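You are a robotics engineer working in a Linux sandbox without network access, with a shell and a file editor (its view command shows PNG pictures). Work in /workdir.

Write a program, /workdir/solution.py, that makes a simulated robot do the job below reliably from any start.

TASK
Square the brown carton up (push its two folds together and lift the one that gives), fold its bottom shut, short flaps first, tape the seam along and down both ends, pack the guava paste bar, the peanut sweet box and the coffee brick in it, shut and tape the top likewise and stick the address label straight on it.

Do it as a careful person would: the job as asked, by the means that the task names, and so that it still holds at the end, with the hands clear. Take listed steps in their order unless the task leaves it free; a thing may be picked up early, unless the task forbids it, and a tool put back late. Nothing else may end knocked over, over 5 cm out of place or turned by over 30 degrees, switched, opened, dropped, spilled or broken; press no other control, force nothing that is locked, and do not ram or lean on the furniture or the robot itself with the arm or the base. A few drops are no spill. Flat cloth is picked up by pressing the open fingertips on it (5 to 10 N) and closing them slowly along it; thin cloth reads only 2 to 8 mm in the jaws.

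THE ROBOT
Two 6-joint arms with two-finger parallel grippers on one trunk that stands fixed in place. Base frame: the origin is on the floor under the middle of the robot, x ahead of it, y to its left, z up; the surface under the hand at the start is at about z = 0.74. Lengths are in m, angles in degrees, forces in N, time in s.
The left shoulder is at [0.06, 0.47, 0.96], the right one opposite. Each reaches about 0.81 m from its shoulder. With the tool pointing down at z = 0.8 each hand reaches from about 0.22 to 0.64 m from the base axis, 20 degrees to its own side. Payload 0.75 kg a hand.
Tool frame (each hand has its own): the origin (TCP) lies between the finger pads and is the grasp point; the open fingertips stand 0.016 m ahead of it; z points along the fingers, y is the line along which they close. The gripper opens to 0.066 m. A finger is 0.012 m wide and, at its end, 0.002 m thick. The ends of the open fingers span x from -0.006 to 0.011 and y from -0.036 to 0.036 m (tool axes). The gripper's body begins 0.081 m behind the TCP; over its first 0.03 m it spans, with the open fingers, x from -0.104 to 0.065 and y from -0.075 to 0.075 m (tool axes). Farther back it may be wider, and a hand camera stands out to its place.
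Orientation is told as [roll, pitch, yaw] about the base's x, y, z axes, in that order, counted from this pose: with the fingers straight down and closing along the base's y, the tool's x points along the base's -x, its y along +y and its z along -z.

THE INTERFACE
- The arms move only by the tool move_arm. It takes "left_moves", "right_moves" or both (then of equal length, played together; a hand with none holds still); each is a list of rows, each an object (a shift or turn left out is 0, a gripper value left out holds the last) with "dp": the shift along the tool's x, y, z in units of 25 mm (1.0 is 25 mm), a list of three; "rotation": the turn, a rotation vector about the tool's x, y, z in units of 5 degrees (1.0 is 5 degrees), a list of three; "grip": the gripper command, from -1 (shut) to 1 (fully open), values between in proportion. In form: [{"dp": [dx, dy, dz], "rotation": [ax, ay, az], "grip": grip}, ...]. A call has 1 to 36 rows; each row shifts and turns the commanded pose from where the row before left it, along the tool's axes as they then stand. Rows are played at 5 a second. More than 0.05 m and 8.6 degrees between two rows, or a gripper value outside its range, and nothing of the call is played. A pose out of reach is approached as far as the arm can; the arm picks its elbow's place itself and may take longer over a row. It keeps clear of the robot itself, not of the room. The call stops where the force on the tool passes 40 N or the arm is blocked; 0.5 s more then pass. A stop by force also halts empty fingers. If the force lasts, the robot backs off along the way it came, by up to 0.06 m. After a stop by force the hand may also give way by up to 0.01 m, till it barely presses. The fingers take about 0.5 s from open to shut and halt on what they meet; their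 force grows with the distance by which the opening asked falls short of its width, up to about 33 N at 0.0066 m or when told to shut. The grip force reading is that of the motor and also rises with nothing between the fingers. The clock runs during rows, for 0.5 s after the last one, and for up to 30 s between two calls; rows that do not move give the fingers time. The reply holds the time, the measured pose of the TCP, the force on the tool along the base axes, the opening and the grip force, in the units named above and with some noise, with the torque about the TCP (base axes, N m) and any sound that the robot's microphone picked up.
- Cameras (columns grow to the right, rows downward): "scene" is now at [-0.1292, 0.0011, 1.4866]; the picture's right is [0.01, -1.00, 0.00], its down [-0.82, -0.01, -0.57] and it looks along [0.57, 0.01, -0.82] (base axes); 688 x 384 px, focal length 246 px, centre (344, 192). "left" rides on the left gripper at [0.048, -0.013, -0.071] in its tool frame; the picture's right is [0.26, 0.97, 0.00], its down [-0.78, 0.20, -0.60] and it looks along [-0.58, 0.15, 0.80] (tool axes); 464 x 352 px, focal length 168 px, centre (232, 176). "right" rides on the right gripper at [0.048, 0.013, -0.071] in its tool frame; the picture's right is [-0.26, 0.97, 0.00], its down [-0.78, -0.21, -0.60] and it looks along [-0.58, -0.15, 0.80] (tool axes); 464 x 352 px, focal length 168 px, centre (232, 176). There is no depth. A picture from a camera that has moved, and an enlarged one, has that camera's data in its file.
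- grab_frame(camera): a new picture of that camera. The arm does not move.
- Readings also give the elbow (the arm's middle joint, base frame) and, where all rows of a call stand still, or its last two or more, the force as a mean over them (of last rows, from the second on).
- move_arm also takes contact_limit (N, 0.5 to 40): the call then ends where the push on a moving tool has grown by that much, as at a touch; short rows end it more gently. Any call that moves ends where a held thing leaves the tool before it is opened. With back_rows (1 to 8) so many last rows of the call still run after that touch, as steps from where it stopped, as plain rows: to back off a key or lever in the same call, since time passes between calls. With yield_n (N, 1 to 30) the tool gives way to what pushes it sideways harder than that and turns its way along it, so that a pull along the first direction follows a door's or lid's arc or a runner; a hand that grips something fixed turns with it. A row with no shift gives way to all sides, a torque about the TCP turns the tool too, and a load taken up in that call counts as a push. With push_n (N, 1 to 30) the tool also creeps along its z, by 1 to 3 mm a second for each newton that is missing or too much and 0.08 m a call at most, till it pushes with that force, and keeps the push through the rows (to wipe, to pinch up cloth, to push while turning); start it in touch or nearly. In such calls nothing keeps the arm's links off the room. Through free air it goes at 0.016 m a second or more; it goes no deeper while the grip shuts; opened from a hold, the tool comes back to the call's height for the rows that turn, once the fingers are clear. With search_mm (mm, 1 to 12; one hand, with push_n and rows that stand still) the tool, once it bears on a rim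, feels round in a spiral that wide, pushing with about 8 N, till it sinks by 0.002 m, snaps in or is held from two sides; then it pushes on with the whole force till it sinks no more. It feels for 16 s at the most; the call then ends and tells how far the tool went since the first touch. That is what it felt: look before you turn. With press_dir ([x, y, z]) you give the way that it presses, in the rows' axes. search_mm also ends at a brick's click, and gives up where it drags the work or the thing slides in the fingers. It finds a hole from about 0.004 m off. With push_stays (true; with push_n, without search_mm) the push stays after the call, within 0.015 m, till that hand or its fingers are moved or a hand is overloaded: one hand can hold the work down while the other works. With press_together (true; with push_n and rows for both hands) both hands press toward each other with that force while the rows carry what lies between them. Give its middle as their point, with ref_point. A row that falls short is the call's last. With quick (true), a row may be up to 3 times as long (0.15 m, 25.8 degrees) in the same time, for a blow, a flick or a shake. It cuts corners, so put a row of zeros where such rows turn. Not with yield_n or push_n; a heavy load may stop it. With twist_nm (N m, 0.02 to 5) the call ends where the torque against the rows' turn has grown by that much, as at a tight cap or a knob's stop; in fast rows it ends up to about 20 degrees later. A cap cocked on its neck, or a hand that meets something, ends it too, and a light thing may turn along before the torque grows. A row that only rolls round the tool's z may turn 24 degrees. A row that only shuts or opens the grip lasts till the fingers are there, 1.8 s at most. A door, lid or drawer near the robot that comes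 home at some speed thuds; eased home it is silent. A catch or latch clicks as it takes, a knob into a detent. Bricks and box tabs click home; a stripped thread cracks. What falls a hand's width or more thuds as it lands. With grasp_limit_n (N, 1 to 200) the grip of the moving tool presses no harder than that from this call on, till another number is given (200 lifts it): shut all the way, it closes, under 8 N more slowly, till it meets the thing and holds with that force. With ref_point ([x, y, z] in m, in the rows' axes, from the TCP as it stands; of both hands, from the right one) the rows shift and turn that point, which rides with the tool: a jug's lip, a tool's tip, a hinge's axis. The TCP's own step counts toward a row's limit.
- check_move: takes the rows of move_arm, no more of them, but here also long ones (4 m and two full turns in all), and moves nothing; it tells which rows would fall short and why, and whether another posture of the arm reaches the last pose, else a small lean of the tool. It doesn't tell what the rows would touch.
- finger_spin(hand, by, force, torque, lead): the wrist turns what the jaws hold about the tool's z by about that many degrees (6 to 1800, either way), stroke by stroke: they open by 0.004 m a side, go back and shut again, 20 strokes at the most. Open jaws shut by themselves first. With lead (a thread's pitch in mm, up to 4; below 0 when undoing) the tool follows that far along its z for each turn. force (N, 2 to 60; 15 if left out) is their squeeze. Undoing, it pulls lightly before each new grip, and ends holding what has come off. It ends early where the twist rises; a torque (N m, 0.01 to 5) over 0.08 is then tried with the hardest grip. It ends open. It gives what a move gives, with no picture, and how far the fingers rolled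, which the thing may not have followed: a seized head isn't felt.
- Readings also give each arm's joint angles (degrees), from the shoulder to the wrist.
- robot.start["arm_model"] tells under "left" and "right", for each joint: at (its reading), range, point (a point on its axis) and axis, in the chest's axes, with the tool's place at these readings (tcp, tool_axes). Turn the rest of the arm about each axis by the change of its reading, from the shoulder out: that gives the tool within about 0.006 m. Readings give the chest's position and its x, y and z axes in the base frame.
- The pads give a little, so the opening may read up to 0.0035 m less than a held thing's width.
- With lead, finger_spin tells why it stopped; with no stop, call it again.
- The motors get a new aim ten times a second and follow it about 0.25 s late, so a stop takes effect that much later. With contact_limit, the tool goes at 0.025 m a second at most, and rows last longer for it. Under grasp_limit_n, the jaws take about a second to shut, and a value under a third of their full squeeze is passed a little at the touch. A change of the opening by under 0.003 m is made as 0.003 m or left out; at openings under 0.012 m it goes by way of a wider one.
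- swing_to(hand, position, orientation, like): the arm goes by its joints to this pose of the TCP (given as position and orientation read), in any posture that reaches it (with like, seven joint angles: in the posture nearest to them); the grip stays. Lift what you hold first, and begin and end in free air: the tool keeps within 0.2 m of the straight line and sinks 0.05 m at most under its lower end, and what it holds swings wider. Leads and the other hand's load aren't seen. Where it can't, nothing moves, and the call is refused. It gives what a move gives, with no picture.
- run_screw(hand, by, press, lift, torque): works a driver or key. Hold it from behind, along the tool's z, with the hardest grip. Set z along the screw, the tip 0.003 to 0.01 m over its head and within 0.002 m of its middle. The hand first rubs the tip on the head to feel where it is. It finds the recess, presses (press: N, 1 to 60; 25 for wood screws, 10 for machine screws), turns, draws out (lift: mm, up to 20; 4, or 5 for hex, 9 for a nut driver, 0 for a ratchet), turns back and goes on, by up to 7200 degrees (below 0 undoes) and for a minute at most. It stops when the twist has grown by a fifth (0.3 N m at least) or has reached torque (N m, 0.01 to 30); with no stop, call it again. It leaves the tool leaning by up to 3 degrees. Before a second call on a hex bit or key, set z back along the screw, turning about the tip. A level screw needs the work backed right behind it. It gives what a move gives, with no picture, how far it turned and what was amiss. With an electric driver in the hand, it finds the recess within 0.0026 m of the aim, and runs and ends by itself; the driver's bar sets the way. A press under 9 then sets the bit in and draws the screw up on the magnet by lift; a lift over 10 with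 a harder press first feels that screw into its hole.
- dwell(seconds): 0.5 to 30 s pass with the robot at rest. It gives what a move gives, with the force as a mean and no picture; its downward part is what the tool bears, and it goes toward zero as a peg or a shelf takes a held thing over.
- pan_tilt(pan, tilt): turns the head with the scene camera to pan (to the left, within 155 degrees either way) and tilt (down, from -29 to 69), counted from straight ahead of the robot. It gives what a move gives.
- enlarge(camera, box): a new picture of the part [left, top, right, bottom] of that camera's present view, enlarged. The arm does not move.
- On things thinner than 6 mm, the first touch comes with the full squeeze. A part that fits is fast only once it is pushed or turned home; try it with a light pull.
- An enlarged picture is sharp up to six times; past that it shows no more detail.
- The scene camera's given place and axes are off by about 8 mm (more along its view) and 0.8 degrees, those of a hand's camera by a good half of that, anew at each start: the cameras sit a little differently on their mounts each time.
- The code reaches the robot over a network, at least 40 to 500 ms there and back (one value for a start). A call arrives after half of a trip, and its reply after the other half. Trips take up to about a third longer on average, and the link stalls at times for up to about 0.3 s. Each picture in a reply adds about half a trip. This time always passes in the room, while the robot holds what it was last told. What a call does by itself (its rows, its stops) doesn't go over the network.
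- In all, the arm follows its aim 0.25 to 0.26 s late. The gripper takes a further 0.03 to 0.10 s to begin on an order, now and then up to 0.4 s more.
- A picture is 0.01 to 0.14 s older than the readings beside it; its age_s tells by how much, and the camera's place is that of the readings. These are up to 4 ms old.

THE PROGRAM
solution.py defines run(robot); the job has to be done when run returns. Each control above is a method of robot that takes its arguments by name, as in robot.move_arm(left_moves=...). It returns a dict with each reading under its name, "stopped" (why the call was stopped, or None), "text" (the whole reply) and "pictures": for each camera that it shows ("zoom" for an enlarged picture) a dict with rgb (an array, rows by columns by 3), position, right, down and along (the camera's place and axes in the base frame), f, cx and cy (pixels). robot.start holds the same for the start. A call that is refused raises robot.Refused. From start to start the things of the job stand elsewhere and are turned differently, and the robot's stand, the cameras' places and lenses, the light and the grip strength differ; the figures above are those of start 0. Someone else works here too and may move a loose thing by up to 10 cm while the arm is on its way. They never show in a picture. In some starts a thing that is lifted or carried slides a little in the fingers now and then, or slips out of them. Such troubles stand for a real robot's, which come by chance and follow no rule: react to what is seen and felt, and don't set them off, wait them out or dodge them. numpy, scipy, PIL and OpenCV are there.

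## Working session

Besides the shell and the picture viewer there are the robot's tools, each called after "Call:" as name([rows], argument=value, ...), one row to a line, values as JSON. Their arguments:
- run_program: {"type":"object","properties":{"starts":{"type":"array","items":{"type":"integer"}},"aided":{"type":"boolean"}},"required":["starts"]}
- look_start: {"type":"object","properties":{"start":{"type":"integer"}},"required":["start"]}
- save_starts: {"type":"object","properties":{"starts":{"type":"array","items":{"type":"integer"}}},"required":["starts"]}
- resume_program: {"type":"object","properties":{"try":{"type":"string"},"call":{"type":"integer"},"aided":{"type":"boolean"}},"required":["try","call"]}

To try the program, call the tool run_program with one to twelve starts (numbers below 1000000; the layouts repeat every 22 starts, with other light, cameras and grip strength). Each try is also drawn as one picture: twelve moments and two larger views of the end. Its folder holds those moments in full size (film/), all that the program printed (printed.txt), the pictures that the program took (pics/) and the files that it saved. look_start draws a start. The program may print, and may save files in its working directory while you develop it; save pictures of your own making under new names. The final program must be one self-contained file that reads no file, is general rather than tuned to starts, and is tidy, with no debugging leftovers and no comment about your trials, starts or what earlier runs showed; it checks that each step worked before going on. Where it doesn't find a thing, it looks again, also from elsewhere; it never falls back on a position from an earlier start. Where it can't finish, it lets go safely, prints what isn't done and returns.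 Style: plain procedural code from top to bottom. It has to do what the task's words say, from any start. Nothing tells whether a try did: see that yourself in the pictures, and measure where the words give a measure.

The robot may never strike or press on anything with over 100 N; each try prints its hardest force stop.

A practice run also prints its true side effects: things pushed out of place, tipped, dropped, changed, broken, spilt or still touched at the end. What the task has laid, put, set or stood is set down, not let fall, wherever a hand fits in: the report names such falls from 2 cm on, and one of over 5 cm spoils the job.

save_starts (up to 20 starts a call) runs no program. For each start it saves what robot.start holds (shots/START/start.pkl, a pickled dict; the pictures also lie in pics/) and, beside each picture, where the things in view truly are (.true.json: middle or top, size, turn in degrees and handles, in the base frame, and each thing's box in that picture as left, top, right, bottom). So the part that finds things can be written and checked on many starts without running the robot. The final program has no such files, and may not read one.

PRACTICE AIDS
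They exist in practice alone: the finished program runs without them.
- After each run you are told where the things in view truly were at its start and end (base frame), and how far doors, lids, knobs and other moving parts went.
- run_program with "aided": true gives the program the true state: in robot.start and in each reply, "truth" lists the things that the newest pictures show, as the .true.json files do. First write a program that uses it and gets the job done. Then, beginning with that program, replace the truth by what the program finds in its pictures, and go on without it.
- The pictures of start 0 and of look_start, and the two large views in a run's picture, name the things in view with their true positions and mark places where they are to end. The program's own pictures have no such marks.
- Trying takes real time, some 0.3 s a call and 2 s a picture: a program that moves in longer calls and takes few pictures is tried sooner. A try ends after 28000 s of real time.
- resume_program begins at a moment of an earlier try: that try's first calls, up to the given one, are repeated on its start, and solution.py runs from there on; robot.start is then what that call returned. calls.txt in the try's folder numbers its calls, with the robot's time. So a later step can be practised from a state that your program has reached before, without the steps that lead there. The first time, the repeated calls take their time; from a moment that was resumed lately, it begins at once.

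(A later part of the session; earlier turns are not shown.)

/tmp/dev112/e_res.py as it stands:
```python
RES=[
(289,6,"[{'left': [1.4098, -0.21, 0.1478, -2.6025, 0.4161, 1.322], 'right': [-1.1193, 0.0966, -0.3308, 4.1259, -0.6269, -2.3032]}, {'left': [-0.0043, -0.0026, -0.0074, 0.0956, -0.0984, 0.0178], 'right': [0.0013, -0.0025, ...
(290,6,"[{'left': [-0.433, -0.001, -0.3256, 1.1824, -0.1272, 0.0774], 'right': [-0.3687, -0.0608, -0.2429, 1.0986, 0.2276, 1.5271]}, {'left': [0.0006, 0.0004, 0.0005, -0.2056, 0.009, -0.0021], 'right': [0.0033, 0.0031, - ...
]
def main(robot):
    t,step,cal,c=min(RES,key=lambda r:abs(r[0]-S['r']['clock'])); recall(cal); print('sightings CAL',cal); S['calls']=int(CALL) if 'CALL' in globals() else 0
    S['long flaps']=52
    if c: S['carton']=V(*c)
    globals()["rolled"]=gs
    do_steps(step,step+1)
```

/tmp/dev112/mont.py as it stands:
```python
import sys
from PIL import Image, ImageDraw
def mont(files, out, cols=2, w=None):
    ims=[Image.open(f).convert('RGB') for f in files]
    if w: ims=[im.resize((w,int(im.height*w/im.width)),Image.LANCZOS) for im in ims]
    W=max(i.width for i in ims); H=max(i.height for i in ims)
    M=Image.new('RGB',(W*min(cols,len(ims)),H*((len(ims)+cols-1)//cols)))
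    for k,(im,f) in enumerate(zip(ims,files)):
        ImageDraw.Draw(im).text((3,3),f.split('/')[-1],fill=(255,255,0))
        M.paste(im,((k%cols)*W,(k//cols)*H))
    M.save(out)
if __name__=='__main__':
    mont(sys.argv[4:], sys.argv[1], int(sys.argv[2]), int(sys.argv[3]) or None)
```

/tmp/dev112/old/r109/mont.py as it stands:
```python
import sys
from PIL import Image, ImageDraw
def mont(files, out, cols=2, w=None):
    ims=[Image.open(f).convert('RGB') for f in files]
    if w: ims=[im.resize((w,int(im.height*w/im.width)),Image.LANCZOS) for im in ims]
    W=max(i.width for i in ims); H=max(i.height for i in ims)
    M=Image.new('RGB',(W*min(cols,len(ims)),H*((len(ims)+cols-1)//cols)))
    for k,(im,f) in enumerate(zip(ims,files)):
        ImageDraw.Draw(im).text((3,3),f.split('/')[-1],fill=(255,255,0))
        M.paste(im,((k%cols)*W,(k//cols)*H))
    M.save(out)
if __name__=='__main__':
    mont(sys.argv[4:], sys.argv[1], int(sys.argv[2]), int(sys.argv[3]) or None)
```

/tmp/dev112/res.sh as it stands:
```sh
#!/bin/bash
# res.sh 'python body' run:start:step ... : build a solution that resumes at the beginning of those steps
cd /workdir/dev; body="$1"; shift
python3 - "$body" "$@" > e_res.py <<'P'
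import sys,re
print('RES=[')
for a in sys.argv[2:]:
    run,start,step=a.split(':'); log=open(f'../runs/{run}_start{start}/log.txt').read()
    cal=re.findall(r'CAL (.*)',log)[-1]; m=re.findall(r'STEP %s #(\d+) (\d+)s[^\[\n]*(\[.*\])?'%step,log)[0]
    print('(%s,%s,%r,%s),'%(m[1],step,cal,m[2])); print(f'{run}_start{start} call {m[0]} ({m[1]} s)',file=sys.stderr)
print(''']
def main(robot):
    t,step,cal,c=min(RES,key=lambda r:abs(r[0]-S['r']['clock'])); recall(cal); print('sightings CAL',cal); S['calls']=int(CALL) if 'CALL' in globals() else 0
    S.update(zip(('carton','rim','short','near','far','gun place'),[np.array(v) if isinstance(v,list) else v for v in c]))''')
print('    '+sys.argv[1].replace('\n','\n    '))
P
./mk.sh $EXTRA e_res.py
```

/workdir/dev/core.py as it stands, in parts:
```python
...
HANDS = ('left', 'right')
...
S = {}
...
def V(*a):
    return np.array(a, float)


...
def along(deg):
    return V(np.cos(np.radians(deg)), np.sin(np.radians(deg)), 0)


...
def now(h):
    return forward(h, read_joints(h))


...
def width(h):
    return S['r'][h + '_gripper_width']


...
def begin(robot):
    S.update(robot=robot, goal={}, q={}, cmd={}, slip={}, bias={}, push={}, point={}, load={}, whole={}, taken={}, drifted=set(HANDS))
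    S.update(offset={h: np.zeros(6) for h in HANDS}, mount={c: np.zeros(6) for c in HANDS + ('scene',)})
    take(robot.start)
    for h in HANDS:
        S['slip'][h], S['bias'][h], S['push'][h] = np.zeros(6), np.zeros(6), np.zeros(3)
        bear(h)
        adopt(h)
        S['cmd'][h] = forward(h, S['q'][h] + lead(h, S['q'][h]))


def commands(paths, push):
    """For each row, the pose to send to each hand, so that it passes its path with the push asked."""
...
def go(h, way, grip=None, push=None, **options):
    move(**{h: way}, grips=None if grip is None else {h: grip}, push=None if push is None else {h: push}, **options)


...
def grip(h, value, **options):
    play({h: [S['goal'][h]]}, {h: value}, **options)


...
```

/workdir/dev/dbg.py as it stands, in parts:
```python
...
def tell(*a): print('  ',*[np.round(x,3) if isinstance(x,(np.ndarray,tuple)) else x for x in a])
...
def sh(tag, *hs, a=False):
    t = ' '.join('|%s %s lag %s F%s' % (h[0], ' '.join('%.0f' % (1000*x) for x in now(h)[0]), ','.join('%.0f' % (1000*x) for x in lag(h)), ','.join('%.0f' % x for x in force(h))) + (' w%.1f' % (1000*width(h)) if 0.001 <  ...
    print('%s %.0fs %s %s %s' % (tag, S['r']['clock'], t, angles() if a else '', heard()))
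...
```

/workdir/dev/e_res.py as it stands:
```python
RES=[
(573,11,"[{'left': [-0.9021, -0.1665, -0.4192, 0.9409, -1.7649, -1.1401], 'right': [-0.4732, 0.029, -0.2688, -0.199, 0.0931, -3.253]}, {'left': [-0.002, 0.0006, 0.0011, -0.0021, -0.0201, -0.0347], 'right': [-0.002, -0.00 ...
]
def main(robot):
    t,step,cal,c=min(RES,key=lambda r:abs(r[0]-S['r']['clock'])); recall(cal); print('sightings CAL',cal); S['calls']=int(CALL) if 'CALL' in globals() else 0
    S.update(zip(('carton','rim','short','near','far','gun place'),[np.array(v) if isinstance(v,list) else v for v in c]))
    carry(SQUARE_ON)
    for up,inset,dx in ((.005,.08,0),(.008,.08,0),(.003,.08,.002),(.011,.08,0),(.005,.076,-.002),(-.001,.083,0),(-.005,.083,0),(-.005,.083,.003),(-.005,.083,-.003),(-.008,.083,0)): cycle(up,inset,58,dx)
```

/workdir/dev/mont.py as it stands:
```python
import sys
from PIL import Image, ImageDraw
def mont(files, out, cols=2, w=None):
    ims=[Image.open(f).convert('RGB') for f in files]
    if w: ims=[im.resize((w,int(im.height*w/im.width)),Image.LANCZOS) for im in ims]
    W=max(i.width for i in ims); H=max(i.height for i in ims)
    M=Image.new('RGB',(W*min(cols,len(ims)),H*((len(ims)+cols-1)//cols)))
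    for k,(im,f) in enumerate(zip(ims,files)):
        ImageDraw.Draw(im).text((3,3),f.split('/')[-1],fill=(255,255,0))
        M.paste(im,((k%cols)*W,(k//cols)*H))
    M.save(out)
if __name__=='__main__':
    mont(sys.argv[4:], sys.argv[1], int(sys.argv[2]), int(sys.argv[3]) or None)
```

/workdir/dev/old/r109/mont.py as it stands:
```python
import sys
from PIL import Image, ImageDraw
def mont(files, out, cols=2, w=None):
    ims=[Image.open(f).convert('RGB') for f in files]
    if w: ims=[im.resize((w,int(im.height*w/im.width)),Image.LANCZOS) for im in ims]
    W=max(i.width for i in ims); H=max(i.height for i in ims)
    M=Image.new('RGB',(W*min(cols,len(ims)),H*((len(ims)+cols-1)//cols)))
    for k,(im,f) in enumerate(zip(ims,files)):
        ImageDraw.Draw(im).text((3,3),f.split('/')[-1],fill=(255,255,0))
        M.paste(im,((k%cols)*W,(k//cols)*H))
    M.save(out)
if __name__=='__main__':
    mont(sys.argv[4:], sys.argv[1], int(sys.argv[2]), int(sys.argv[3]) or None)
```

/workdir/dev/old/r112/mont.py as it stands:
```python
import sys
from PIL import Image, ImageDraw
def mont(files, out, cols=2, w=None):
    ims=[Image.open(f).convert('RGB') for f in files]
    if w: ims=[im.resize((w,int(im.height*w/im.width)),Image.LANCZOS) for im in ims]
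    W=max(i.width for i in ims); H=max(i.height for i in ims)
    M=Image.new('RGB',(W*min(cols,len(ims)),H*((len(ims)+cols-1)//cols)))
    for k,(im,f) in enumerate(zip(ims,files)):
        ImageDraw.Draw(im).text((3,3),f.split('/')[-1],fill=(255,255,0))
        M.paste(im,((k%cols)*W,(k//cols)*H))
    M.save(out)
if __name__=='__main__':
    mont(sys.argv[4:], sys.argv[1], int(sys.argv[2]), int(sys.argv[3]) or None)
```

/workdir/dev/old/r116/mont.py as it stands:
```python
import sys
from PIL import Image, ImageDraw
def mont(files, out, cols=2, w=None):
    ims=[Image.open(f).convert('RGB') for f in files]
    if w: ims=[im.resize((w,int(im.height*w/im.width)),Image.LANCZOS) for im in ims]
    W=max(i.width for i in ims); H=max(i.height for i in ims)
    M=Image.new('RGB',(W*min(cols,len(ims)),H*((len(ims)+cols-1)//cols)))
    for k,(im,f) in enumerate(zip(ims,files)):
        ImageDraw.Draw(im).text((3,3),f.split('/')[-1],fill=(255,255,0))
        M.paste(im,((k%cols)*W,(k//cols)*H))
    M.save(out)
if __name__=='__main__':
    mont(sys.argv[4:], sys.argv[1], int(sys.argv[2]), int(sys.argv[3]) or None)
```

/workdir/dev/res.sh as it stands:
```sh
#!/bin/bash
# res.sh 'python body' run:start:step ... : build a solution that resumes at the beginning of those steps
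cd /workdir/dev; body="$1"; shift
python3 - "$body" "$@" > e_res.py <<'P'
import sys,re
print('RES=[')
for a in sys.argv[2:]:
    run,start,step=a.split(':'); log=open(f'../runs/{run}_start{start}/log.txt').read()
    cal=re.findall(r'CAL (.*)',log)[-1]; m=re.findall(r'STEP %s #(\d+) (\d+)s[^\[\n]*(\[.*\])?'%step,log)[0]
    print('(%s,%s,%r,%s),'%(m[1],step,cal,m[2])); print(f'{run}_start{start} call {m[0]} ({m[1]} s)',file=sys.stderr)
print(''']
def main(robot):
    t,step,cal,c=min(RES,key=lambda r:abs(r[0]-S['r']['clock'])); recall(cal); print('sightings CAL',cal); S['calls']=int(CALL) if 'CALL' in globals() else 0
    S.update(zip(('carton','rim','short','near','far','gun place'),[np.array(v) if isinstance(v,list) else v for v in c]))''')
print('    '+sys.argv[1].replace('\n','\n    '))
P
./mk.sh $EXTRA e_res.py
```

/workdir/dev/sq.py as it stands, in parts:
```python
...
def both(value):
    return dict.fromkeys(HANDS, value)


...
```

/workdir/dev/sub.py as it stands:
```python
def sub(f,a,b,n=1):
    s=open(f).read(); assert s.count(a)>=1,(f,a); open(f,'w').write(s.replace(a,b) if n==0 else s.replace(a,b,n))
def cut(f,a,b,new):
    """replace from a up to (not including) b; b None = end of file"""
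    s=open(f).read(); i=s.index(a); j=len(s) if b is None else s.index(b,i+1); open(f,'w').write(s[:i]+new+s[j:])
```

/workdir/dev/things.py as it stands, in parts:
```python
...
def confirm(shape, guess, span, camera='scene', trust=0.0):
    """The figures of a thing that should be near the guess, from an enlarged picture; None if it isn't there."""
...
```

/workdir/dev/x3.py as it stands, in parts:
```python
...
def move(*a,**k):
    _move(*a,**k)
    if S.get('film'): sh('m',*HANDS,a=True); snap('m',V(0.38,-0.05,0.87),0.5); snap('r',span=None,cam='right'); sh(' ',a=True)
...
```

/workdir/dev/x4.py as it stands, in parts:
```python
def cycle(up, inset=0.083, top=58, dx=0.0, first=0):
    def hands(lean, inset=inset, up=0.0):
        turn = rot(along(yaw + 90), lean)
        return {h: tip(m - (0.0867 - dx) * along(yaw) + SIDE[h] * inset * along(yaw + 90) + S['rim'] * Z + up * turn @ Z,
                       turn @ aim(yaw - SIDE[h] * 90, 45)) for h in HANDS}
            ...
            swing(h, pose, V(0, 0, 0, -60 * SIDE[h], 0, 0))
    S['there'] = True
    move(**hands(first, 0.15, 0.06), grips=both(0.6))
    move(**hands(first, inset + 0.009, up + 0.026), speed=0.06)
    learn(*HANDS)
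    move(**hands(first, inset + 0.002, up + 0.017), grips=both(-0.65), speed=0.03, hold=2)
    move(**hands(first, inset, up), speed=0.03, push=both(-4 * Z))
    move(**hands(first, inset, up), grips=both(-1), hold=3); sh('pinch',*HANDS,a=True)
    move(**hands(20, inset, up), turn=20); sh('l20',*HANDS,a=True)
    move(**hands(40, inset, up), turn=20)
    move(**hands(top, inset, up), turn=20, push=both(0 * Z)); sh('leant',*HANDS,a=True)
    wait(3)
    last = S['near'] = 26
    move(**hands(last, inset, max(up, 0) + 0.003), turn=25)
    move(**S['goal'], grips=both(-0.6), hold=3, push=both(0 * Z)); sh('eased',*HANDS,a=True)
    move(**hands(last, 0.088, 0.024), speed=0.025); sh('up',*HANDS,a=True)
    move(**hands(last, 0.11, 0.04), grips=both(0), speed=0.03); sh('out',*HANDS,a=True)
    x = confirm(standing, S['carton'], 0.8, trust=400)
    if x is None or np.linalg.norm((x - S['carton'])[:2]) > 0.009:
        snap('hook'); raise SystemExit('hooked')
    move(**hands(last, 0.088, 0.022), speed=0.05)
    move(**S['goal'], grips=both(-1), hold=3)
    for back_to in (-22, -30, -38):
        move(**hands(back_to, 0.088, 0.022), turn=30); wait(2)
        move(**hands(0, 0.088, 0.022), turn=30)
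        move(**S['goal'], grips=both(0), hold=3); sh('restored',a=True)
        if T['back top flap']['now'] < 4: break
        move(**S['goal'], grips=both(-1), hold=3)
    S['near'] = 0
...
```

Call:
resume_program(try="130_start50", call=418, aided=true)

```text
start 50: the program ran to its end; ended at 618 s after 18 calls; force stops 0; side effects: yd carton back top is still touched; yd carton right top is still touched; picture: runs/131_start50/film.png
truly, at the start (base frame, m): brown carton middle [0.461, 0.108, 0.742], turned -82.0 degrees; guava paste bar middle [0.322, 0.361, 0.759], turned 90.0 degrees; brown carton inside top [0.417, 0.102, 0.828], turned -82.0 degrees; peanut sweet box middle [0.41, 0.406, 0.759], turned 96.0 degrees; coffee brick middle [0.54, 0.374, 0.761], turned 62.0 degrees; address label middle [0.533, -0.461, 0.815], turned -83.0 degrees; brown carton back bottom flap middle [0.392, -0.073, 0.752], turned to 0.0 degrees (shut 90.0, open 0.0); brown carton back wall middle [0.485, -0.06, 0.752], turned to 178.0 degrees (shut 90.0, open 0.0); brown carton front bottom flap middle [0.368, 0.095, 0.742], turned to 0.0 degrees (shut 90.0, open 0.0); brown carton left bottom flap middle [0.367, 0.13, 0.749], turned to 0.0 degrees (shut 90.0, open 0.0); brown carton left wall middle [0.456, 0.143, 0.749], turned to 2.0 degrees (shut 90.0, open 0.0); brown carton back top flap middle [0.578, -0.047, 0.752], turned to 0.0 degrees (shut 90.0, open 0.0); red tape gun middle [0.485, -0.266, 0.769], turned -11.0 degrees; brown carton left top flap middle [0.545, 0.156, 0.749], turned to 0.0 degrees (shut 90.0, open 0.0); brown carton front top flap middle [0.554, 0.122, 0.742], turned to 0.0 degrees (shut 90.0, open 0.0)
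truly, at the end (base frame, m): brown carton middle [0.528, -0.026, 0.793], turned -88.0 degrees; guava paste bar middle [0.451, -0.11, 0.772], turned 2.0 degrees; coffee brick middle [0.448, -0.028, 0.77], turned 1.0 degrees; address label middle [0.533, -0.461, 0.815], turned -83.0 degrees; brown carton back top flap middle [0.378, -0.027, 0.892], turned to 24.2 degrees (shut 90.0, open 0.0); brown carton right top flap middle [0.447, -0.106, 0.85], turned to 82.5 degrees (shut 90.0, open 0.0); brown carton back wall middle [0.355, -0.028, 0.803], turned to 89.2 degrees (shut 90.0, open 0.0); brown carton right wall middle [0.444, -0.149, 0.798], turned to 90.8 degrees (shut 90.0, open 0.0); brown carton right bottom flap middle [0.441, -0.106, 0.751], turned to 89.7 degrees (shut 90.0, open 0.0); brown carton back bottom flap middle [0.395, -0.027, 0.75], turned to 90.0 degrees (shut 90.0, open 0.0); brown carton left top flap middle [0.441, 0.052, 0.847], turned to 85.9 degrees (shut 90.0, open 0.0); brown carton front top flap middle [0.535, -0.026, 0.886], turned to -1.2 degrees (shut 90.0, open 0.0); red tape gun middle [0.494, -0.272, 0.769], turned -13.0 degrees; label feeder middle [0.559, -0.458, 0.777], turned -83.0 degrees; leaflet middle [0.777, -0.048, 0.873], turned -94.0 degrees
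truly, parts that move: brown carton back bottom flap turns from 90 (shut) to 0 (open) degrees: 0 at the start, 0 to 90 on the way, 90 at the end; brown carton back wall turns from 90 (shut) to 0 (open) degrees: 178 at the start, 89.1 to 178 on the way, 89.2 at the end; brown carton front bottom flap turns from 90 (shut) to 0 (open) degrees: 0 at the start, 0 to 90 on the way, 90 at the end; brown carton left bottom flap turns from 90 (shut) to 0 (open) degrees: 0 at the start, 0 to 89.8 on the way, 89.7 at the end; brown carton left wall turns from 90 (shut) to 0 (open) degrees: 2 at the start, 2 to 90.9 on the way, 90.8 at the end; brown carton back top flap turns from 90 (shut) to 0 (open) degrees: 0 at the start, -0.3 to 53.2 on the way, 24.2 at the end; brown carton left top flap turns from 90 (shut) to 0 (open) degrees: 0 at the start, 0 to 109.5 on the way, 85.9 at the end; brown carton front top flap turns from 90 (shut) to 0 (open) degrees: 0 at the start, -1.2 to 0 on the way, -1.2 at the end
```

```bash
cd /workdir/dev; cut -c1-200 ../runs/131_start50/log.txt | tail -n +2; python3 mont.py /tmp/m.png 3 560 ../runs/131_start50/s0*.png
```

```text
at 602s |l 372 127 887 lag 0,0,0 F6,-5,-4 w32.5 |r 358 -115 881 lag 0,0,0 F9,7,-10 w33.3 btf=21 ltf=86 rtf=82 br[522, -13, 792] -86.0 
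   tip [ 0.368 -0.105  0.863]
   [ 0.421 -0.053  0.91 ] [-46.884  65.142  15.677 -28.273  97.685  84.885]
  !reach left [ 0.3907 -0.0206  0.9636] [-47.  59.  16. -29. 103.  82.]
look 611s |l 393 -36 911 lag 29,-18,-1 F-1,-1,4 |r 359 -119 881 lag -1,3,-0 F7,6,-10 w33.5 btf=23 ltf=86 rtf=82 br[523, -16, 792] -86.0 
  !reach left [ 0.4215 -0.0534  0.9365] [-47.  63.  16. -28. 100.  84.]
   [ 0.436 -0.087  0.919] [-47.306  66.785  15.677 -33.166 111.822 108.996]
  !reach left [0.3518 0.0039 0.9577] [-47.  61.  16. -35. 116. 106.]
look 617s |l 352 1 909 lag 83,-88,11 F-2,4,11 |r 363 -126 879 lag -5,11,2 F6,-2,-11 w34.0 btf=26 ltf=86 rtf=82 br[529, -27, 792] -87.0 
  !reach left [ 0.4356 -0.0869  0.946 ] [-47.  65.  16. -34. 114. 108.]
```

View /tmp/m.png

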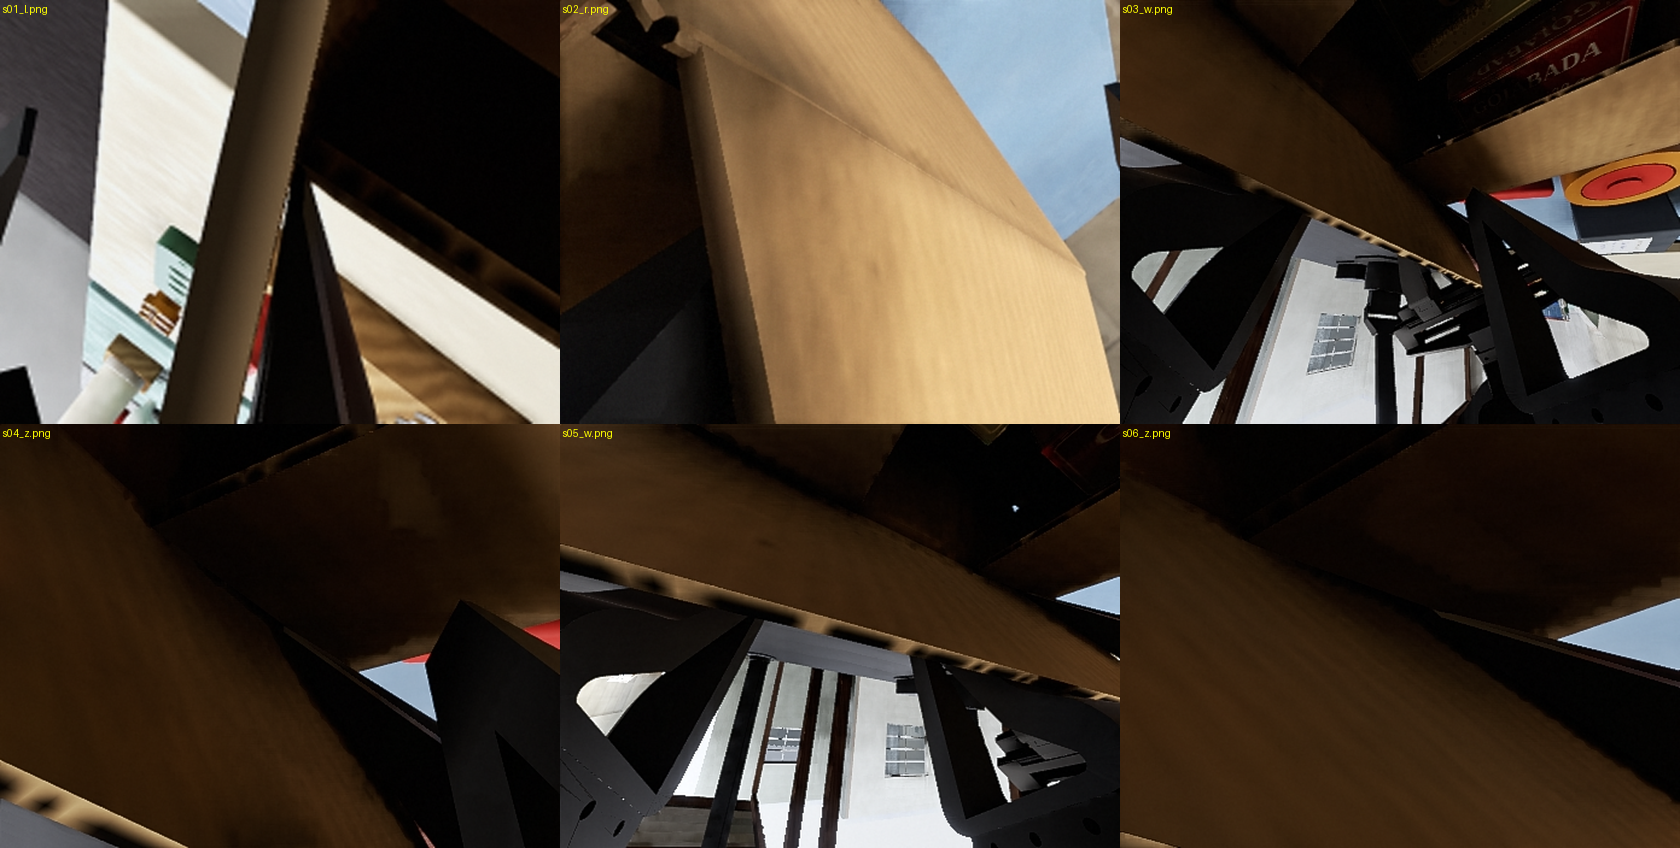

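```bash
cd /workdir/dev
python3 - <<'P'
from sub import *
sub('x4.py',"def hands(lean, inset=inset, up=0.0):","def hands(lean, inset=inset, up=0.0, gap=0.0):")
sub('x4.py',"S['rim'] * Z + up * turn @ Z,","S['rim'] * Z + turn @ (up * Z - gap / 2 * along(yaw)),")
cut('x4.py',"    move(**hands(last, inset, max(up, 0)","    x = confirm(","""    for lean, rise, gap in ((53, 0.012, 0.012), (47, 0.019, 0.026), (40, 0.026, 0.044)):
        move(**hands(lean, inset + 0.003, rise, gap), grips=both(gap / 0.033 - 1), speed=0.03); sh('o%d'%lean,*HANDS,a=True)
    move(**hands(40, 0.15, 0.06, 0.044), speed=0.06); sh('out',*HANDS,a=True)
""")
sub('x4.py',"    move(**hands(last, 0.088, 0.022), speed=0.05)","    move(**hands(last, 0.15, 0.06)); move(**hands(last, 0.088, 0.026), speed=0.08)")
sub('x4.py',"0.088, 0.022","0.088, 0.026",0)
P
sed -n 20,40p x4.py
EXTRA=x4.py ./res.sh 'carry(SQUARE_ON)
for up,inset,dx in ((.005,.08,0),(.002,.083,0),(.008,.08,0),(-.001,.083,0),(.003,.08,.003),(.011,.08,0),(.003,.083,-.003),(-.005,.083,0),(-.005,.083,.003),(-.005,.083,-.003)): cycle(up,inset,58,dx)' 125:50:11
```

```text
    move(**hands(top, inset, up), turn=20, push=both(0 * Z)); sh('leant',*HANDS,a=True)
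    wait(3)
    last = S['near'] = 26
    for lean, rise, gap in ((53, 0.012, 0.012), (47, 0.019, 0.026), (40, 0.026, 0.044)):
        move(**hands(lean, inset + 0.003, rise, gap), grips=both(gap / 0.033 - 1), speed=0.03); sh('o%d'%lean,*HANDS,a=True)
    move(**hands(40, 0.15, 0.06, 0.044), speed=0.06); sh('out',*HANDS,a=True)
    x = confirm(standing, S['carton'], 0.8, trust=400)
    if x is None or np.linalg.norm((x - S['carton'])[:2]) > 0.009:
        snap('hook'); raise SystemExit('hooked')
    move(**hands(last, 0.15, 0.06)); move(**hands(last, 0.088, 0.026), speed=0.08)
    move(**S['goal'], grips=both(-1), hold=3)
    for back_to in (-22, -30, -38):
        move(**hands(back_to, 0.088, 0.026), turn=30); wait(2)
        move(**hands(0, 0.088, 0.026), turn=30)
        move(**S['goal'], grips=both(0), hold=3); sh('restored',a=True)
        if T['back top flap']['now'] < 4: break
        move(**S['goal'], grips=both(-1), hold=3)
    S['near'] = 0
    move(**hands(0, 0.15, 0.06), grips=both(0.6))
    move(**hands(0, 0.21, 0.12))125_start50 call 396 (573 s)
```

Call:
resume_program(try="125_start50", call=396, aided=true)

```text
start 50: the program ran to its end; ended at 601 s after 22 calls; force stops 0; side effects: none; picture: runs/132_start50/film.png
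truly, at the start (base frame, m): brown carton middle [0.461, 0.108, 0.742], turned -82.0 degrees; guava paste bar middle [0.322, 0.361, 0.759], turned 90.0 degrees; brown carton inside top [0.417, 0.102, 0.828], turned -82.0 degrees; peanut sweet box middle [0.41, 0.406, 0.759], turned 96.0 degrees; coffee brick middle [0.54, 0.374, 0.761], turned 62.0 degrees; address label middle [0.533, -0.461, 0.815], turned -83.0 degrees; brown carton back bottom flap middle [0.392, -0.073, 0.752], turned to 0.0 degrees (shut 90.0, open 0.0); brown carton back wall middle [0.485, -0.06, 0.752], turned to 178.0 degrees (shut 90.0, open 0.0); brown carton front bottom flap middle [0.368, 0.095, 0.742], turned to 0.0 degrees (shut 90.0, open 0.0); brown carton left bottom flap middle [0.367, 0.13, 0.749], turned to 0.0 degrees (shut 90.0, open 0.0); brown carton left wall middle [0.456, 0.143, 0.749], turned to 2.0 degrees (shut 90.0, open 0.0); brown carton back top flap middle [0.578, -0.047, 0.752], turned to 0.0 degrees (shut 90.0, open 0.0); red tape gun middle [0.485, -0.266, 0.769], turned -11.0 degrees; brown carton left top flap middle [0.545, 0.156, 0.749], turned to 0.0 degrees (shut 90.0, open 0.0); brown carton front top flap middle [0.554, 0.122, 0.742], turned to 0.0 degrees (shut 90.0, open 0.0)
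truly, at the end (base frame, m): brown carton middle [0.511, 0.02, 0.792], turned -99.0 degrees; coffee brick middle [0.435, 0.033, 0.765], turned -9.0 degrees; address label middle [0.533, -0.461, 0.815], turned -83.0 degrees; brown carton left top flap middle [0.436, 0.113, 0.842], turned to 86.2 degrees (shut 90.0, open 0.0); brown carton back top flap middle [0.358, 0.046, 0.882], turned to 25.5 degrees (shut 90.0, open 0.0); brown carton left wall middle [0.443, 0.155, 0.792], turned to 90.9 degrees (shut 90.0, open 0.0); brown carton right top flap middle [0.414, -0.044, 0.845], turned to 82.4 degrees (shut 90.0, open 0.0); brown carton right wall middle [0.407, -0.086, 0.792], turned to 90.9 degrees (shut 90.0, open 0.0); brown carton back wall middle [0.34, 0.049, 0.792], turned to 89.1 degrees (shut 90.0, open 0.0); brown carton front top flap middle [0.511, 0.02, 0.886], turned to -0.9 degrees (shut 90.0, open 0.0); red tape gun middle [0.494, -0.272, 0.769], turned -13.0 degrees; label feeder middle [0.559, -0.458, 0.777], turned -83.0 degrees; leaflet middle [0.777, -0.048, 0.873], turned -94.0 degrees
truly, parts that move: brown carton back bottom flap turns from 90 (shut) to 0 (open) degrees: 0 at the start, 0 to 0 on the way, 0 at the end; brown carton back wall turns from 90 (shut) to 0 (open) degrees: 178 at the start, 89.1 to 178 on the way, 89.1 at the end; brown carton front bottom flap turns from 90 (shut) to 0 (open) degrees: 0 at the start, 0 to 90.1 on the way, 90 at the end; brown carton left bottom flap turns from 90 (shut) to 0 (open) degrees: 0 at the start, 0 to 89.8 on the way, 89.7 at the end; brown carton left wall turns from 90 (shut) to 0 (open) degrees: 2 at the start, 2 to 90.9 on the way, 90.9 at the end; brown carton back top flap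 turns from 90 (shut) to 0 (open) degrees: 0 at the start, -0.3 to 52.6 on the way, 25.5 at the end; brown carton left top flap turns from 90 (shut) to 0 (open) degrees: 0 at the start, 0 to 109.5 on the way, 86.2 at the end; brown carton front top flap turns from 90 (shut) to 0 (open) degrees: 0 at the start, -1.2 to 0 on the way, -0.9 at the end
ABORT step None SystemExit('hooked')
```

```bash
cd /workdir/dev; cut -c1-190 ../runs/132_start50/log.txt | tail -n +3 | grep -v seen | head -70
```

```text
CYCLE up 5 inset 80 top 58 dx 0 first 0
pinch 586s |l 348 97 858 lag 0,1,0 F-3,2,7 w2.7 |r 340 -83 859 lag -1,-0,-0 F-2,-3,5 w2.7 ltf=89 rtf=86 br[513, 0, 792] -92.0 
l20 587s |l 353 97 858 lag 1,1,-0 F-7,3,5 w3.7 |r 345 -83 858 lag -1,-0,-0 F-7,-5,5 w3.7 btf=17 ltf=91 br[513, 0, 792] -92.0 
leant 591s |l 366 96 859 lag -4,1,-8 F-4,3,15 w2.5 |r 358 -84 859 lag -6,0,-8 F-4,-5,14 w2.5 btf=52 ltf=110 rtf=107 br[514, 0, 792] -92.0 
o53 596s |l 359 99 861 lag 4,2,0 F6,-6,0 w13.0 |r 351 -85 861 lag 2,-3,0 F6,6,0 w13.0 btf=40 ltf=89 rtf=87 br[511, 0, 792] -92.0 
o47 597s |l 358 101 867 lag 3,-0,5 F10,-7,-8 w26.5 |r 351 -86 873 lag 1,-1,-1 F9,6,-5 w25.7 btf=26 ltf=87 rtf=83 br[515, 0, 792] -93.0 
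o40 598s |l 354 103 878 lag 1,-2,7 F9,-6,-9 w44.0 |r 347 -87 885 lag -1,0,-0 F8,5,-4 w43.7 btf=26 ltf=86 rtf=82 br[518, -1, 792] -94.0 
out 600s |l 379 167 908 lag 2,-0,3 F4,-2,-5 w43.5 |r 364 -154 911 lag 0,-1,-0 F9,5,-4 w43.7 btf=26 ltf=86 rtf=82 br[511, 20, 792] -99.0 
ABORT step None SystemExit('hooked') 
```

```bash
cd /workdir/dev
python3 - <<'P'
from sub import *
cut('x4.py',"    for lean, rise, gap in","    x = confirm(","""    for h in HANDS:
        grip(h, -0.6)
        go(h, hands(56, inset, 0.035)[h], speed=0.04, hold=1); sh('slid',*HANDS,a=True)
        grip(h, -1)
    move(**hands(last, inset, 0.035), turn=25); sh('back',*HANDS,a=True)
    move(**S['goal'], grips=both(0), hold=3)
    move(**hands(last, 0.16, 0.08), speed=0.08); sh('out',*HANDS,a=True)
""")
P
EXTRA=x4.py ./res.sh 'carry(SQUARE_ON)
for up,inset,dx in ((.005,.08,0),(.002,.083,0),(.008,.08,0),(-.001,.083,0),(.003,.08,.003),(.011,.08,0),(.003,.083,-.003),(-.005,.083,0),(-.005,.083,.003),(-.005,.083,-.003)): cycle(up,inset,58,dx)' 125:50:11
```

```text
125_start50 call 396 (573 s)
```

Call:
resume_program(try="125_start50", call=396, aided=true)

```text
start 50: the program ran to its end; ended at 924 s after 230 calls; force stops 0; side effects: none; picture: runs/133_start50/film.png
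truly, at the start (base frame, m): brown carton middle [0.461, 0.108, 0.742], turned -82.0 degrees; guava paste bar middle [0.322, 0.361, 0.759], turned 90.0 degrees; brown carton inside top [0.417, 0.102, 0.828], turned -82.0 degrees; peanut sweet box middle [0.41, 0.406, 0.759], turned 96.0 degrees; coffee brick middle [0.54, 0.374, 0.761], turned 62.0 degrees; address label middle [0.533, -0.461, 0.815], turned -83.0 degrees; brown carton back bottom flap middle [0.392, -0.073, 0.752], turned to 0.0 degrees (shut 90.0, open 0.0); brown carton back wall middle [0.485, -0.06, 0.752], turned to 178.0 degrees (shut 90.0, open 0.0); brown carton front bottom flap middle [0.368, 0.095, 0.742], turned to 0.0 degrees (shut 90.0, open 0.0); brown carton left bottom flap middle [0.367, 0.13, 0.749], turned to 0.0 degrees (shut 90.0, open 0.0); brown carton left wall middle [0.456, 0.143, 0.749], turned to 2.0 degrees (shut 90.0, open 0.0); brown carton back top flap middle [0.578, -0.047, 0.752], turned to 0.0 degrees (shut 90.0, open 0.0); red tape gun middle [0.485, -0.266, 0.769], turned -11.0 degrees; brown carton left top flap middle [0.545, 0.156, 0.749], turned to 0.0 degrees (shut 90.0, open 0.0); brown carton front top flap middle [0.554, 0.122, 0.742], turned to 0.0 degrees (shut 90.0, open 0.0)
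truly, at the end (base frame, m): brown carton middle [0.539, -0.033, 0.792], turned -101.0 degrees; address label middle [0.533, -0.461, 0.815], turned -83.0 degrees; brown carton right top flap middle [0.438, -0.093, 0.845], turned to 82.6 degrees (shut 90.0, open 0.0); brown carton left top flap middle [0.469, 0.062, 0.844], turned to 83.2 degrees (shut 90.0, open 0.0); brown carton right wall middle [0.429, -0.135, 0.793], turned to 90.0 degrees (shut 90.0, open 0.0); brown carton left wall middle [0.478, 0.104, 0.793], turned to 90.0 degrees (shut 90.0, open 0.0); brown carton back top flap middle [0.383, -0.001, 0.884], turned to 20.4 degrees (shut 90.0, open 0.0); brown carton back wall middle [0.368, 0.002, 0.793], turned to 90.0 degrees (shut 90.0, open 0.0); brown carton front top flap middle [0.539, -0.033, 0.886], turned to -0.5 degrees (shut 90.0, open 0.0); red tape gun middle [0.494, -0.272, 0.769], turned -13.0 degrees; label feeder middle [0.559, -0.458, 0.777], turned -83.0 degrees; leaflet middle [0.777, -0.048, 0.873], turned -94.0 degrees
truly, parts that move: brown carton back bottom flap turns from 90 (shut) to 0 (open) degrees: 0 at the start, 0 to 0 on the way, 0 at the end; brown carton back wall turns from 90 (shut) to 0 (open) degrees: 178 at the start, 89.1 to 178 on the way, 90 at the end; brown carton front bottom flap turns from 90 (shut) to 0 (open) degrees: 0 at the start, 0 to 90.1 on the way, 89.9 at the end; brown carton left bottom flap turns from 90 (shut) to 0 (open) degrees: 0 at the start, 0 to 89.8 on the way, 89.7 at the end; brown carton left wall turns from 90 (shut) to 0 (open) degrees: 2 at the start, 2 to 90.9 on the way, 90 at the end; brown carton back top flap turns from 90 (shut) to 0 (open) degrees: 0 at the start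, -21.1 to 54.4 on the way, 20.4 at the end; brown carton left top flap turns from 90 (shut) to 0 (open) degrees: 0 at the start, 0 to 109.9 on the way, 83.2 at the end; brown carton front top flap turns from 90 (shut) to 0 (open) degrees: 0 at the start, -1.2 to 0 on the way, -0.5 at the end
ABORT step None SystemExit('hooked')
```

```bash
cd /workdir/dev; cut -c1-190 ../runs/133_start50/log.txt | tail -n +3 | grep -v seen | head -50
```

```text
CYCLE up 5 inset 80 top 58 dx 0 first 0
pinch 586s |l 348 97 856 lag 0,1,2 F1,-1,4 w2.7 |r 341 -82 860 lag -2,-1,-1 F1,0,6 w2.7 ltf=92 rtf=84 br[513, 0, 792] -92.0 
l20 588s |l 352 97 856 lag 2,1,1 F-6,1,2 w4.5 |r 345 -83 860 lag -1,-1,-2 F-5,-1,5 w3.2 btf=17 ltf=94 rtf=88 br[512, 0, 792] -92.0 
leant 591s |l 366 96 859 lag -4,2,-8 F-5,3,15 w2.5 |r 358 -84 859 lag -6,-0,-8 F-5,-2,13 w2.5 btf=53 ltf=110 rtf=98 br[513, 0, 792] -92.0 
slid 597s |l 385 98 867 lag 1,-2,2 F-6,3,3 w13.5 |r 363 -86 859 lag -10,2,-8 F-5,-4,12 w2.5 btf=52 ltf=88 rtf=104 br[520, -5, 793] -93.0 
slid 601s |l 389 100 866 lag -2,-3,2 F-6,3,1 w2.5 |r 377 -88 867 lag -0,3,1 F-9,-4,3 w13.5 btf=53 ltf=88 rtf=87 br[525, -3, 792] -93.0 
back 604s |l 370 100 879 lag -1,-3,5 F9,-5,-6 w2.5 |r 360 -88 879 lag -1,3,5 F10,6,-8 w2.5 btf=24 ltf=86 rtf=82 br[518, -3, 792] -93.0 
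out 608s |l 391 178 922 lag 1,-2,2 F8,-4,-4 w33.5 |r 375 -167 923 lag -0,2,1 F9,4,-3 w33.5 btf=24 ltf=86 rtf=82 br[516, -3, 792] -93.0 
restored 621s  ltf=78 rtf=77 br[510, -2, 792] -93.0 
CYCLE up 2 inset 83 top 58 dx 0 first 0
pinch 631s |l 353 100 856 lag -1,0,-1 F-3,-0,4 w2.7 |r 340 -85 856 lag -1,-2,-1 F-3,-3,5 w2.7 ltf=92 br[515, -4, 792] -94.0 
l20 633s |l 358 100 856 lag -1,0,-2 F-5,2,5 w4.3 |r 345 -86 856 lag -1,-2,-1 F-5,-0,4 w4.5 btf=18 ltf=95 rtf=95 br[515, -4, 792] -94.0 
leant 636s |l 370 99 858 lag -6,1,-8 F-5,2,14 w2.5 |r 357 -87 857 lag -6,-1,-8 F-3,-2,14 w2.5 btf=53 ltf=109 rtf=109 br[515, -4, 792] -94.0 
slid 643s |l 390 101 867 lag 1,-4,1 F-8,4,3 w13.5 |r 361 -89 859 lag -10,1,-9 F-2,-2,10 w2.5 btf=52 ltf=88 rtf=109 br[521, -9, 793] -95.0 
slid 646s |l 394 102 869 lag -4,-4,-1 F-6,4,2 w2.5 |r 370 -88 865 lag 7,-1,3 F-9,-4,1 w13.2 btf=52 ltf=88 rtf=88 br[528, -5, 792] -93.0 
back 649s |l 373 100 885 lag -1,-1,-1 F10,-6,-3 w2.5 |r 356 -91 875 lag 3,2,9 F10,7,-9 w2.5 btf=22 ltf=86 rtf=82 br[517, -7, 792] -93.0 
out 654s |l 396 177 922 lag 1,-2,2 F3,-1,-5 w33.5 |r 372 -168 922 lag 1,2,2 F7,3,-4 w33.5 btf=22 ltf=86 rtf=81 br[517, -6, 792] -93.0 
restored 667s  ltf=77 rtf=77 br[512, -8, 792] -94.0 
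CYCLE up 8 inset 80 top 58 dx 0 first 0
pinch 677s |l 355 95 860 lag 1,1,1 F-1,1,6 w2.7 |r 341 -84 862 lag -1,-2,-1 F2,-1,8 w2.7 ltf=86 rtf=80 br[516, -10, 793] -94.0 
l20 679s |l 361 94 860 lag 2,1,0 F-6,1,4 w3.0 |r 347 -85 861 lag -1,-2,-1 F-6,-4,6 w2.5 btf=19 ltf=88 rtf=85 br[516, -10, 792] -94.0 
leant 682s |l 374 93 860 lag -2,1,-8 F-5,2,13 w2.5 |r 360 -86 860 lag -4,-2,-7 F-8,-6,15 w2.5 btf=53 ltf=104 rtf=99 br[518, -10, 792] -94.0 
slid 688s |l 395 98 867 lag -1,-6,1 F-8,5,3 w13.5 |r 364 -87 860 lag -8,-1,-7 F-6,-3,12 w2.5 btf=53 ltf=88 rtf=107 br[524, -14, 792] -96.0 
slid 692s |l 397 97 867 lag -4,-5,1 F-6,3,1 w2.5 |r 376 -89 869 lag 2,0,-0 F-4,-3,-1 w13.5 btf=53 ltf=88 rtf=87 br[529, -13, 792] -95.0 
back 695s |l 378 98 880 lag -2,-4,3 F10,-5,-6 w2.5 |r 361 -90 880 lag -1,2,4 F9,4,-7 w2.5 btf=24 ltf=86 rtf=82 br[521, -14, 792] -95.0 
out 699s |l 401 177 922 lag 2,-5,2 F1,-1,-5 w33.5 |r 374 -170 922 lag -1,1,2 F8,4,-3 w33.5 btf=24 ltf=86 rtf=82 br[520, -14, 792] -95.0 
restored 712s  ltf=78 rtf=77 br[515, -15, 792] -95.0 
CYCLE up -1 inset 83 top 58 dx 0 first 0
pinch 722s |l 363 94 852 lag -1,1,1 F1,-1,6 w2.7 |r 342 -90 857 lag -1,-3,-4 F-1,-0,6 w2.7 ltf=100 br[520, -17, 793] -96.0 
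l20 723s |l 367 93 852 lag -1,1,-0 F-4,-1,2 w5.5 |r 347 -91 857 lag -3,-2,-5 F-5,0,4 w4.0 btf=18 ltf=102 rtf=93 br[520, -17, 792] -96.0 
leant 726s |l 379 92 858 lag -8,1,-10 F0,-1,14 w2.5 |r 357 -91 857 lag -8,-2,-10 F-4,0,14 w2.5 btf=52 ltf=110 rtf=109 br[519, -17, 792] -96.0 
slid 733s |l 401 94 866 lag -1,-4,2 F-9,4,2 w13.5 |r 361 -94 859 lag -12,1,-11 F-4,-2,13 w2.7 btf=51 ltf=88 rtf=109 br[524, -22, 793] -97.0 
slid 737s |l 404 93 868 lag -4,-3,0 F2,-2,2 w2.5 |r 375 -96 870 lag 3,-0,-2 F-9,-4,-2 w14.0 btf=53 ltf=88 rtf=87 br[532, -20, 793] -96.0 
back 740s |l 383 94 882 lag -1,-2,1 F10,-6,-3 w2.5 |r 360 -97 880 lag 0,2,3 F10,5,-10 w2.5 btf=24 ltf=86 rtf=82 br[522, -21, 792] -96.0 
out 744s |l 412 168 925 lag -1,-2,-1 F3,-3,-4 w33.5 |r 372 -173 926 lag -0,-0,-1 F8,4,-3 w33.5 btf=24 ltf=86 rtf=82 br[521, -21, 792] -96.0 
restored 756s  ltf=78 rtf=77 br[517, -21, 792] -96.0 
CYCLE up 3 inset 80 top 58 dx 3 first 0
pinch 766s |l 368 89 857 lag 1,-1,-1 F-2,2,6 w2.7 |r 345 -91 857 lag -1,-1,-1 F-2,-5,10 w2.7 ltf=92 rtf=89 br[524, -23, 793] -97.0 
l20 768s |l 373 88 857 lag 1,-0,-1 F-7,3,5 w4.0 |r 350 -92 857 lag -1,-1,-1 F-6,-2,4 w4.0 btf=19 ltf=94 rtf=92 br[524, -23, 792] -97.0 
leant 771s |l 386 86 859 lag -5,0,-9 F-6,3,14 w2.5 |r 363 -94 858 lag -7,0,-9 F-7,-8,19 w2.2 btf=53 ltf=106 rtf=110 br[525, -23, 792] -97.0 
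slid 778s |l 405 82 867 lag 2,1,1 F-10,4,3 w13.5 |r 368 -93 860 lag -11,-0,-10 F-4,-4,14 w2.5 btf=52 ltf=89 rtf=109 br[531, -27, 793] -98.0 
slid 781s |l 407 84 869 lag -0,-1,-0 F-4,2,2 w2.5 |r 380 -95 872 lag 2,-3,-4 F-8,-3,-1 w13.8 btf=52 ltf=88 rtf=87 br[536, -24, 792] -98.0 
back 784s |l 388 86 880 lag 2,-0,4 F9,-6,-7 w2.5 |r 364 -93 883 lag 1,-1,1 F9,7,-7 w2.5 btf=24 ltf=86 rtf=82 br[527, -24, 792] -98.0 
out 788s |l 420 164 923 lag -0,-2,2 F1,-0,-4 w33.5 |r 374 -176 924 lag -0,-1,-0 F8,4,-2 w33.5 btf=23 ltf=86 rtf=82 br[525, -24, 792] -98.0 
  !reach right [ 0.33   -0.098   0.8768] [  50.   12.  129.  137.   13. -175.]
restored 801s  ltf=78 rtf=77 br[522, -24, 792] -98.0 
CYCLE up 11 inset 80 top 58 dx 0 first 0
pinch 811s |l 373 90 863 lag 1,-1,1 F-2,2,6 w2.5 |r 346 -88 864 lag -1,-2,1 F-2,-2,6 w2.5 ltf=80 rtf=77 br[526, -26, 793] -98.0 
l20 813s |l 381 88 862 lag 0,-0,1 F-6,2,4 w2.5 |r 354 -90 863 lag -1,-1,0 F-6,-4,5 w2.5 btf=16 ltf=83 rtf=82 br[528, -25, 793] -98.0 
leant 816s |l 394 87 859 lag -2,-0,-5 F-8,5,10 w2.5 |r 366 -92 859 lag -2,-1,-5 F-4,-2,13 w2.2 btf=54 ltf=94 rtf=92 br[530, -25, 792] -99.0 
```

```bash
cd /workdir/dev; cut -c1-170 ../runs/133_start50/log.txt | tail -n +3 | grep -v "seen b" | tail -n 27 | grep -v -E "^(l20|restored)"
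```

```text
slid 826s |l 414 87 866 lag -2,-3,2 F-5,3,-1 w2.5 |r 383 -96 868 lag 0,-1,-0 F-2,-0,-4 w13.5 btf=53 ltf=88 rtf=87 br[540, -26, 792] -99.0 
back 828s |l 395 90 879 lag -1,-4,5 F11,-6,-8 w2.5 |r 367 -94 881 lag -2,1,3 F8,5,-5 w2.5 btf=24 ltf=84 rtf=84 br[533, -23, 793] -99.0 
out 833s |l 426 163 924 lag -0,-1,0 F0,-1,-5 w33.5 |r 374 -176 922 lag -1,1,2 F8,4,-3 w33.5 btf=24 ltf=84 rtf=84 br[532, -22, 792] -99.0 
   seen stays brown5 scene [454 -13  -9] moved [ 8  1 -1] vis 0.99 col 0.99 spilt 0.09
  !reach right [ 0.3306 -0.0959  0.8768] [  51.   12.  129.  142.   12. -179.]
CYCLE up 3 inset 83 top 58 dx -3 first 0
pinch 855s |l 376 95 856 lag -0,1,0 F-1,1,6 w2.7 |r 347 -89 858 lag -1,-1,-1 F-2,-5,9 w2.7 ltf=91 rtf=87 br[528, -22, 793] -99.0 
leant 860s |l 392 93 857 lag -5,1,-7 F-3,-0,11 w2.5 |r 363 -92 857 lag -5,0,-7 F-5,-4,12 w2.5 btf=54 ltf=109 rtf=109 br[528, -22, 792] -99.0 
slid 867s |l 410 91 865 lag 3,-1,4 F-10,5,4 w13.2 |r 369 -93 858 lag -11,2,-9 F-2,-2,10 w2.5 btf=53 ltf=88 rtf=109 br[536, -28, 792] -100.0 
slid 870s |l 415 91 866 lag -1,-2,2 F-1,-1,2 w2.5 |r 375 -93 868 lag 8,-2,0 F-8,-3,-7 w14.0 btf=53 ltf=88 rtf=88 br[541, -26, 794] -99.0 
back 873s |l 395 93 882 lag 1,-0,2 F10,-7,-4 w2.5 |r 363 -94 877 lag 3,1,6 F9,7,-10 w2.5 btf=22 ltf=84 rtf=83 br[530, -24, 793] -99.0 
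out 878s |l 430 167 922 lag -2,-1,2 F1,-2,-6 w33.5 |r 371 -170 923 lag 2,-2,2 F8,5,-3 w33.5 btf=22 ltf=84 rtf=83 br[529, -23, 792] -99.0 
   seen stays brown5 scene [453 -13 -10] moved [ 3 -2  0] vis 0.99 col 0.99 spilt 0.09
  !reach right [ 0.3312 -0.0924  0.8768] [  52.   13.  128.  144.   11. -180.]
CYCLE up -5 inset 83 top 58 dx 0 first 0
pinch 900s |l 379 94 850 lag 1,1,-1 F2,-0,8 w2.7 |r 347 -88 852 lag -0,-2,-3 F-4,-4,6 w2.7 ltf=104 rtf=100 br[529, -24, 793] -100.0 
leant 905s |l 394 91 856 lag -9,3,-11 F1,-4,11 w2.5 |r 362 -90 856 lag -10,-0,-10 F-3,-1,17 w2.5 btf=53 ltf=110 rtf=110 br[529, -24, 792] -100.0 
slid 912s |l 409 88 865 lag 9,1,3 F-20,10,5 w12.5 |r 370 -92 859 lag -18,1,-14 F-0,1,15 w2.5 btf=52 ltf=93 rtf=109 br[538, -31, 793] -102.0 
slid 916s |l 416 87 868 lag 2,1,0 F-5,-0,3 w2.5 |r 376 -92 872 lag 8,-5,-3 F-10,-2,-3 w13.8 btf=51 ltf=88 rtf=88 br[543, -30, 792] -101.0 
back 919s |l 396 90 881 lag 4,2,3 F11,-9,-6 w2.5 |r 362 -91 879 lag 4,-2,5 F9,10,-9 w2.5 btf=21 ltf=83 rtf=83 br[531, -26, 793] -100.0 
out 923s |l 434 165 924 lag -1,-2,0 F1,-2,-5 w33.5 |r 371 -173 922 lag 1,0,2 F7,4,-4 w33.5 btf=20 ltf=83 rtf=83 br[539, -33, 792] -101.0 
   seen stays brown5 scene [461 -19 -12] moved [12 -6 -2] vis 0.99 col 0.99 spilt 0.10
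ABORT step None SystemExit('hooked') 
```

```bash
cd /workdir/dev
python3 - <<'P'
from sub import *
cut('x4.py',"    for h in HANDS:\n        grip(h, -0.6)","    move(**S['goal'], grips=both(0), hold=3)\n    move(**hands(last, 0.16","""    move(**hands(last, inset, up), turn=25); sh('back',*HANDS,a=True)
""")
sub('x4.py',"    move(**hands(20, inset, up), turn=20); sh('l20',*HANDS,a=True)\n","""    for a in (10, 14, 18, 22, 28):
        move(**hands(a, inset, up), turn=20); sh('l%d'%a,a=True); tell([(np.round(np.degrees(np.arcsin(abs(now(h)[1][2,1])))), round(1000*width(h),1), round(V(*S['r'][h+'_moment'])@along(yaw+90),2)) for h in HANDS])
""")
P
EXTRA=x4.py ./res.sh 'carry(SQUARE_ON)
for up,inset,dx in ((.025,.08,0),(.02,.083,0.003),(.03,.075,-0.003)): cycle(up,inset,58,dx)' 125:50:11
```

```text
125_start50 call 396 (573 s)
```

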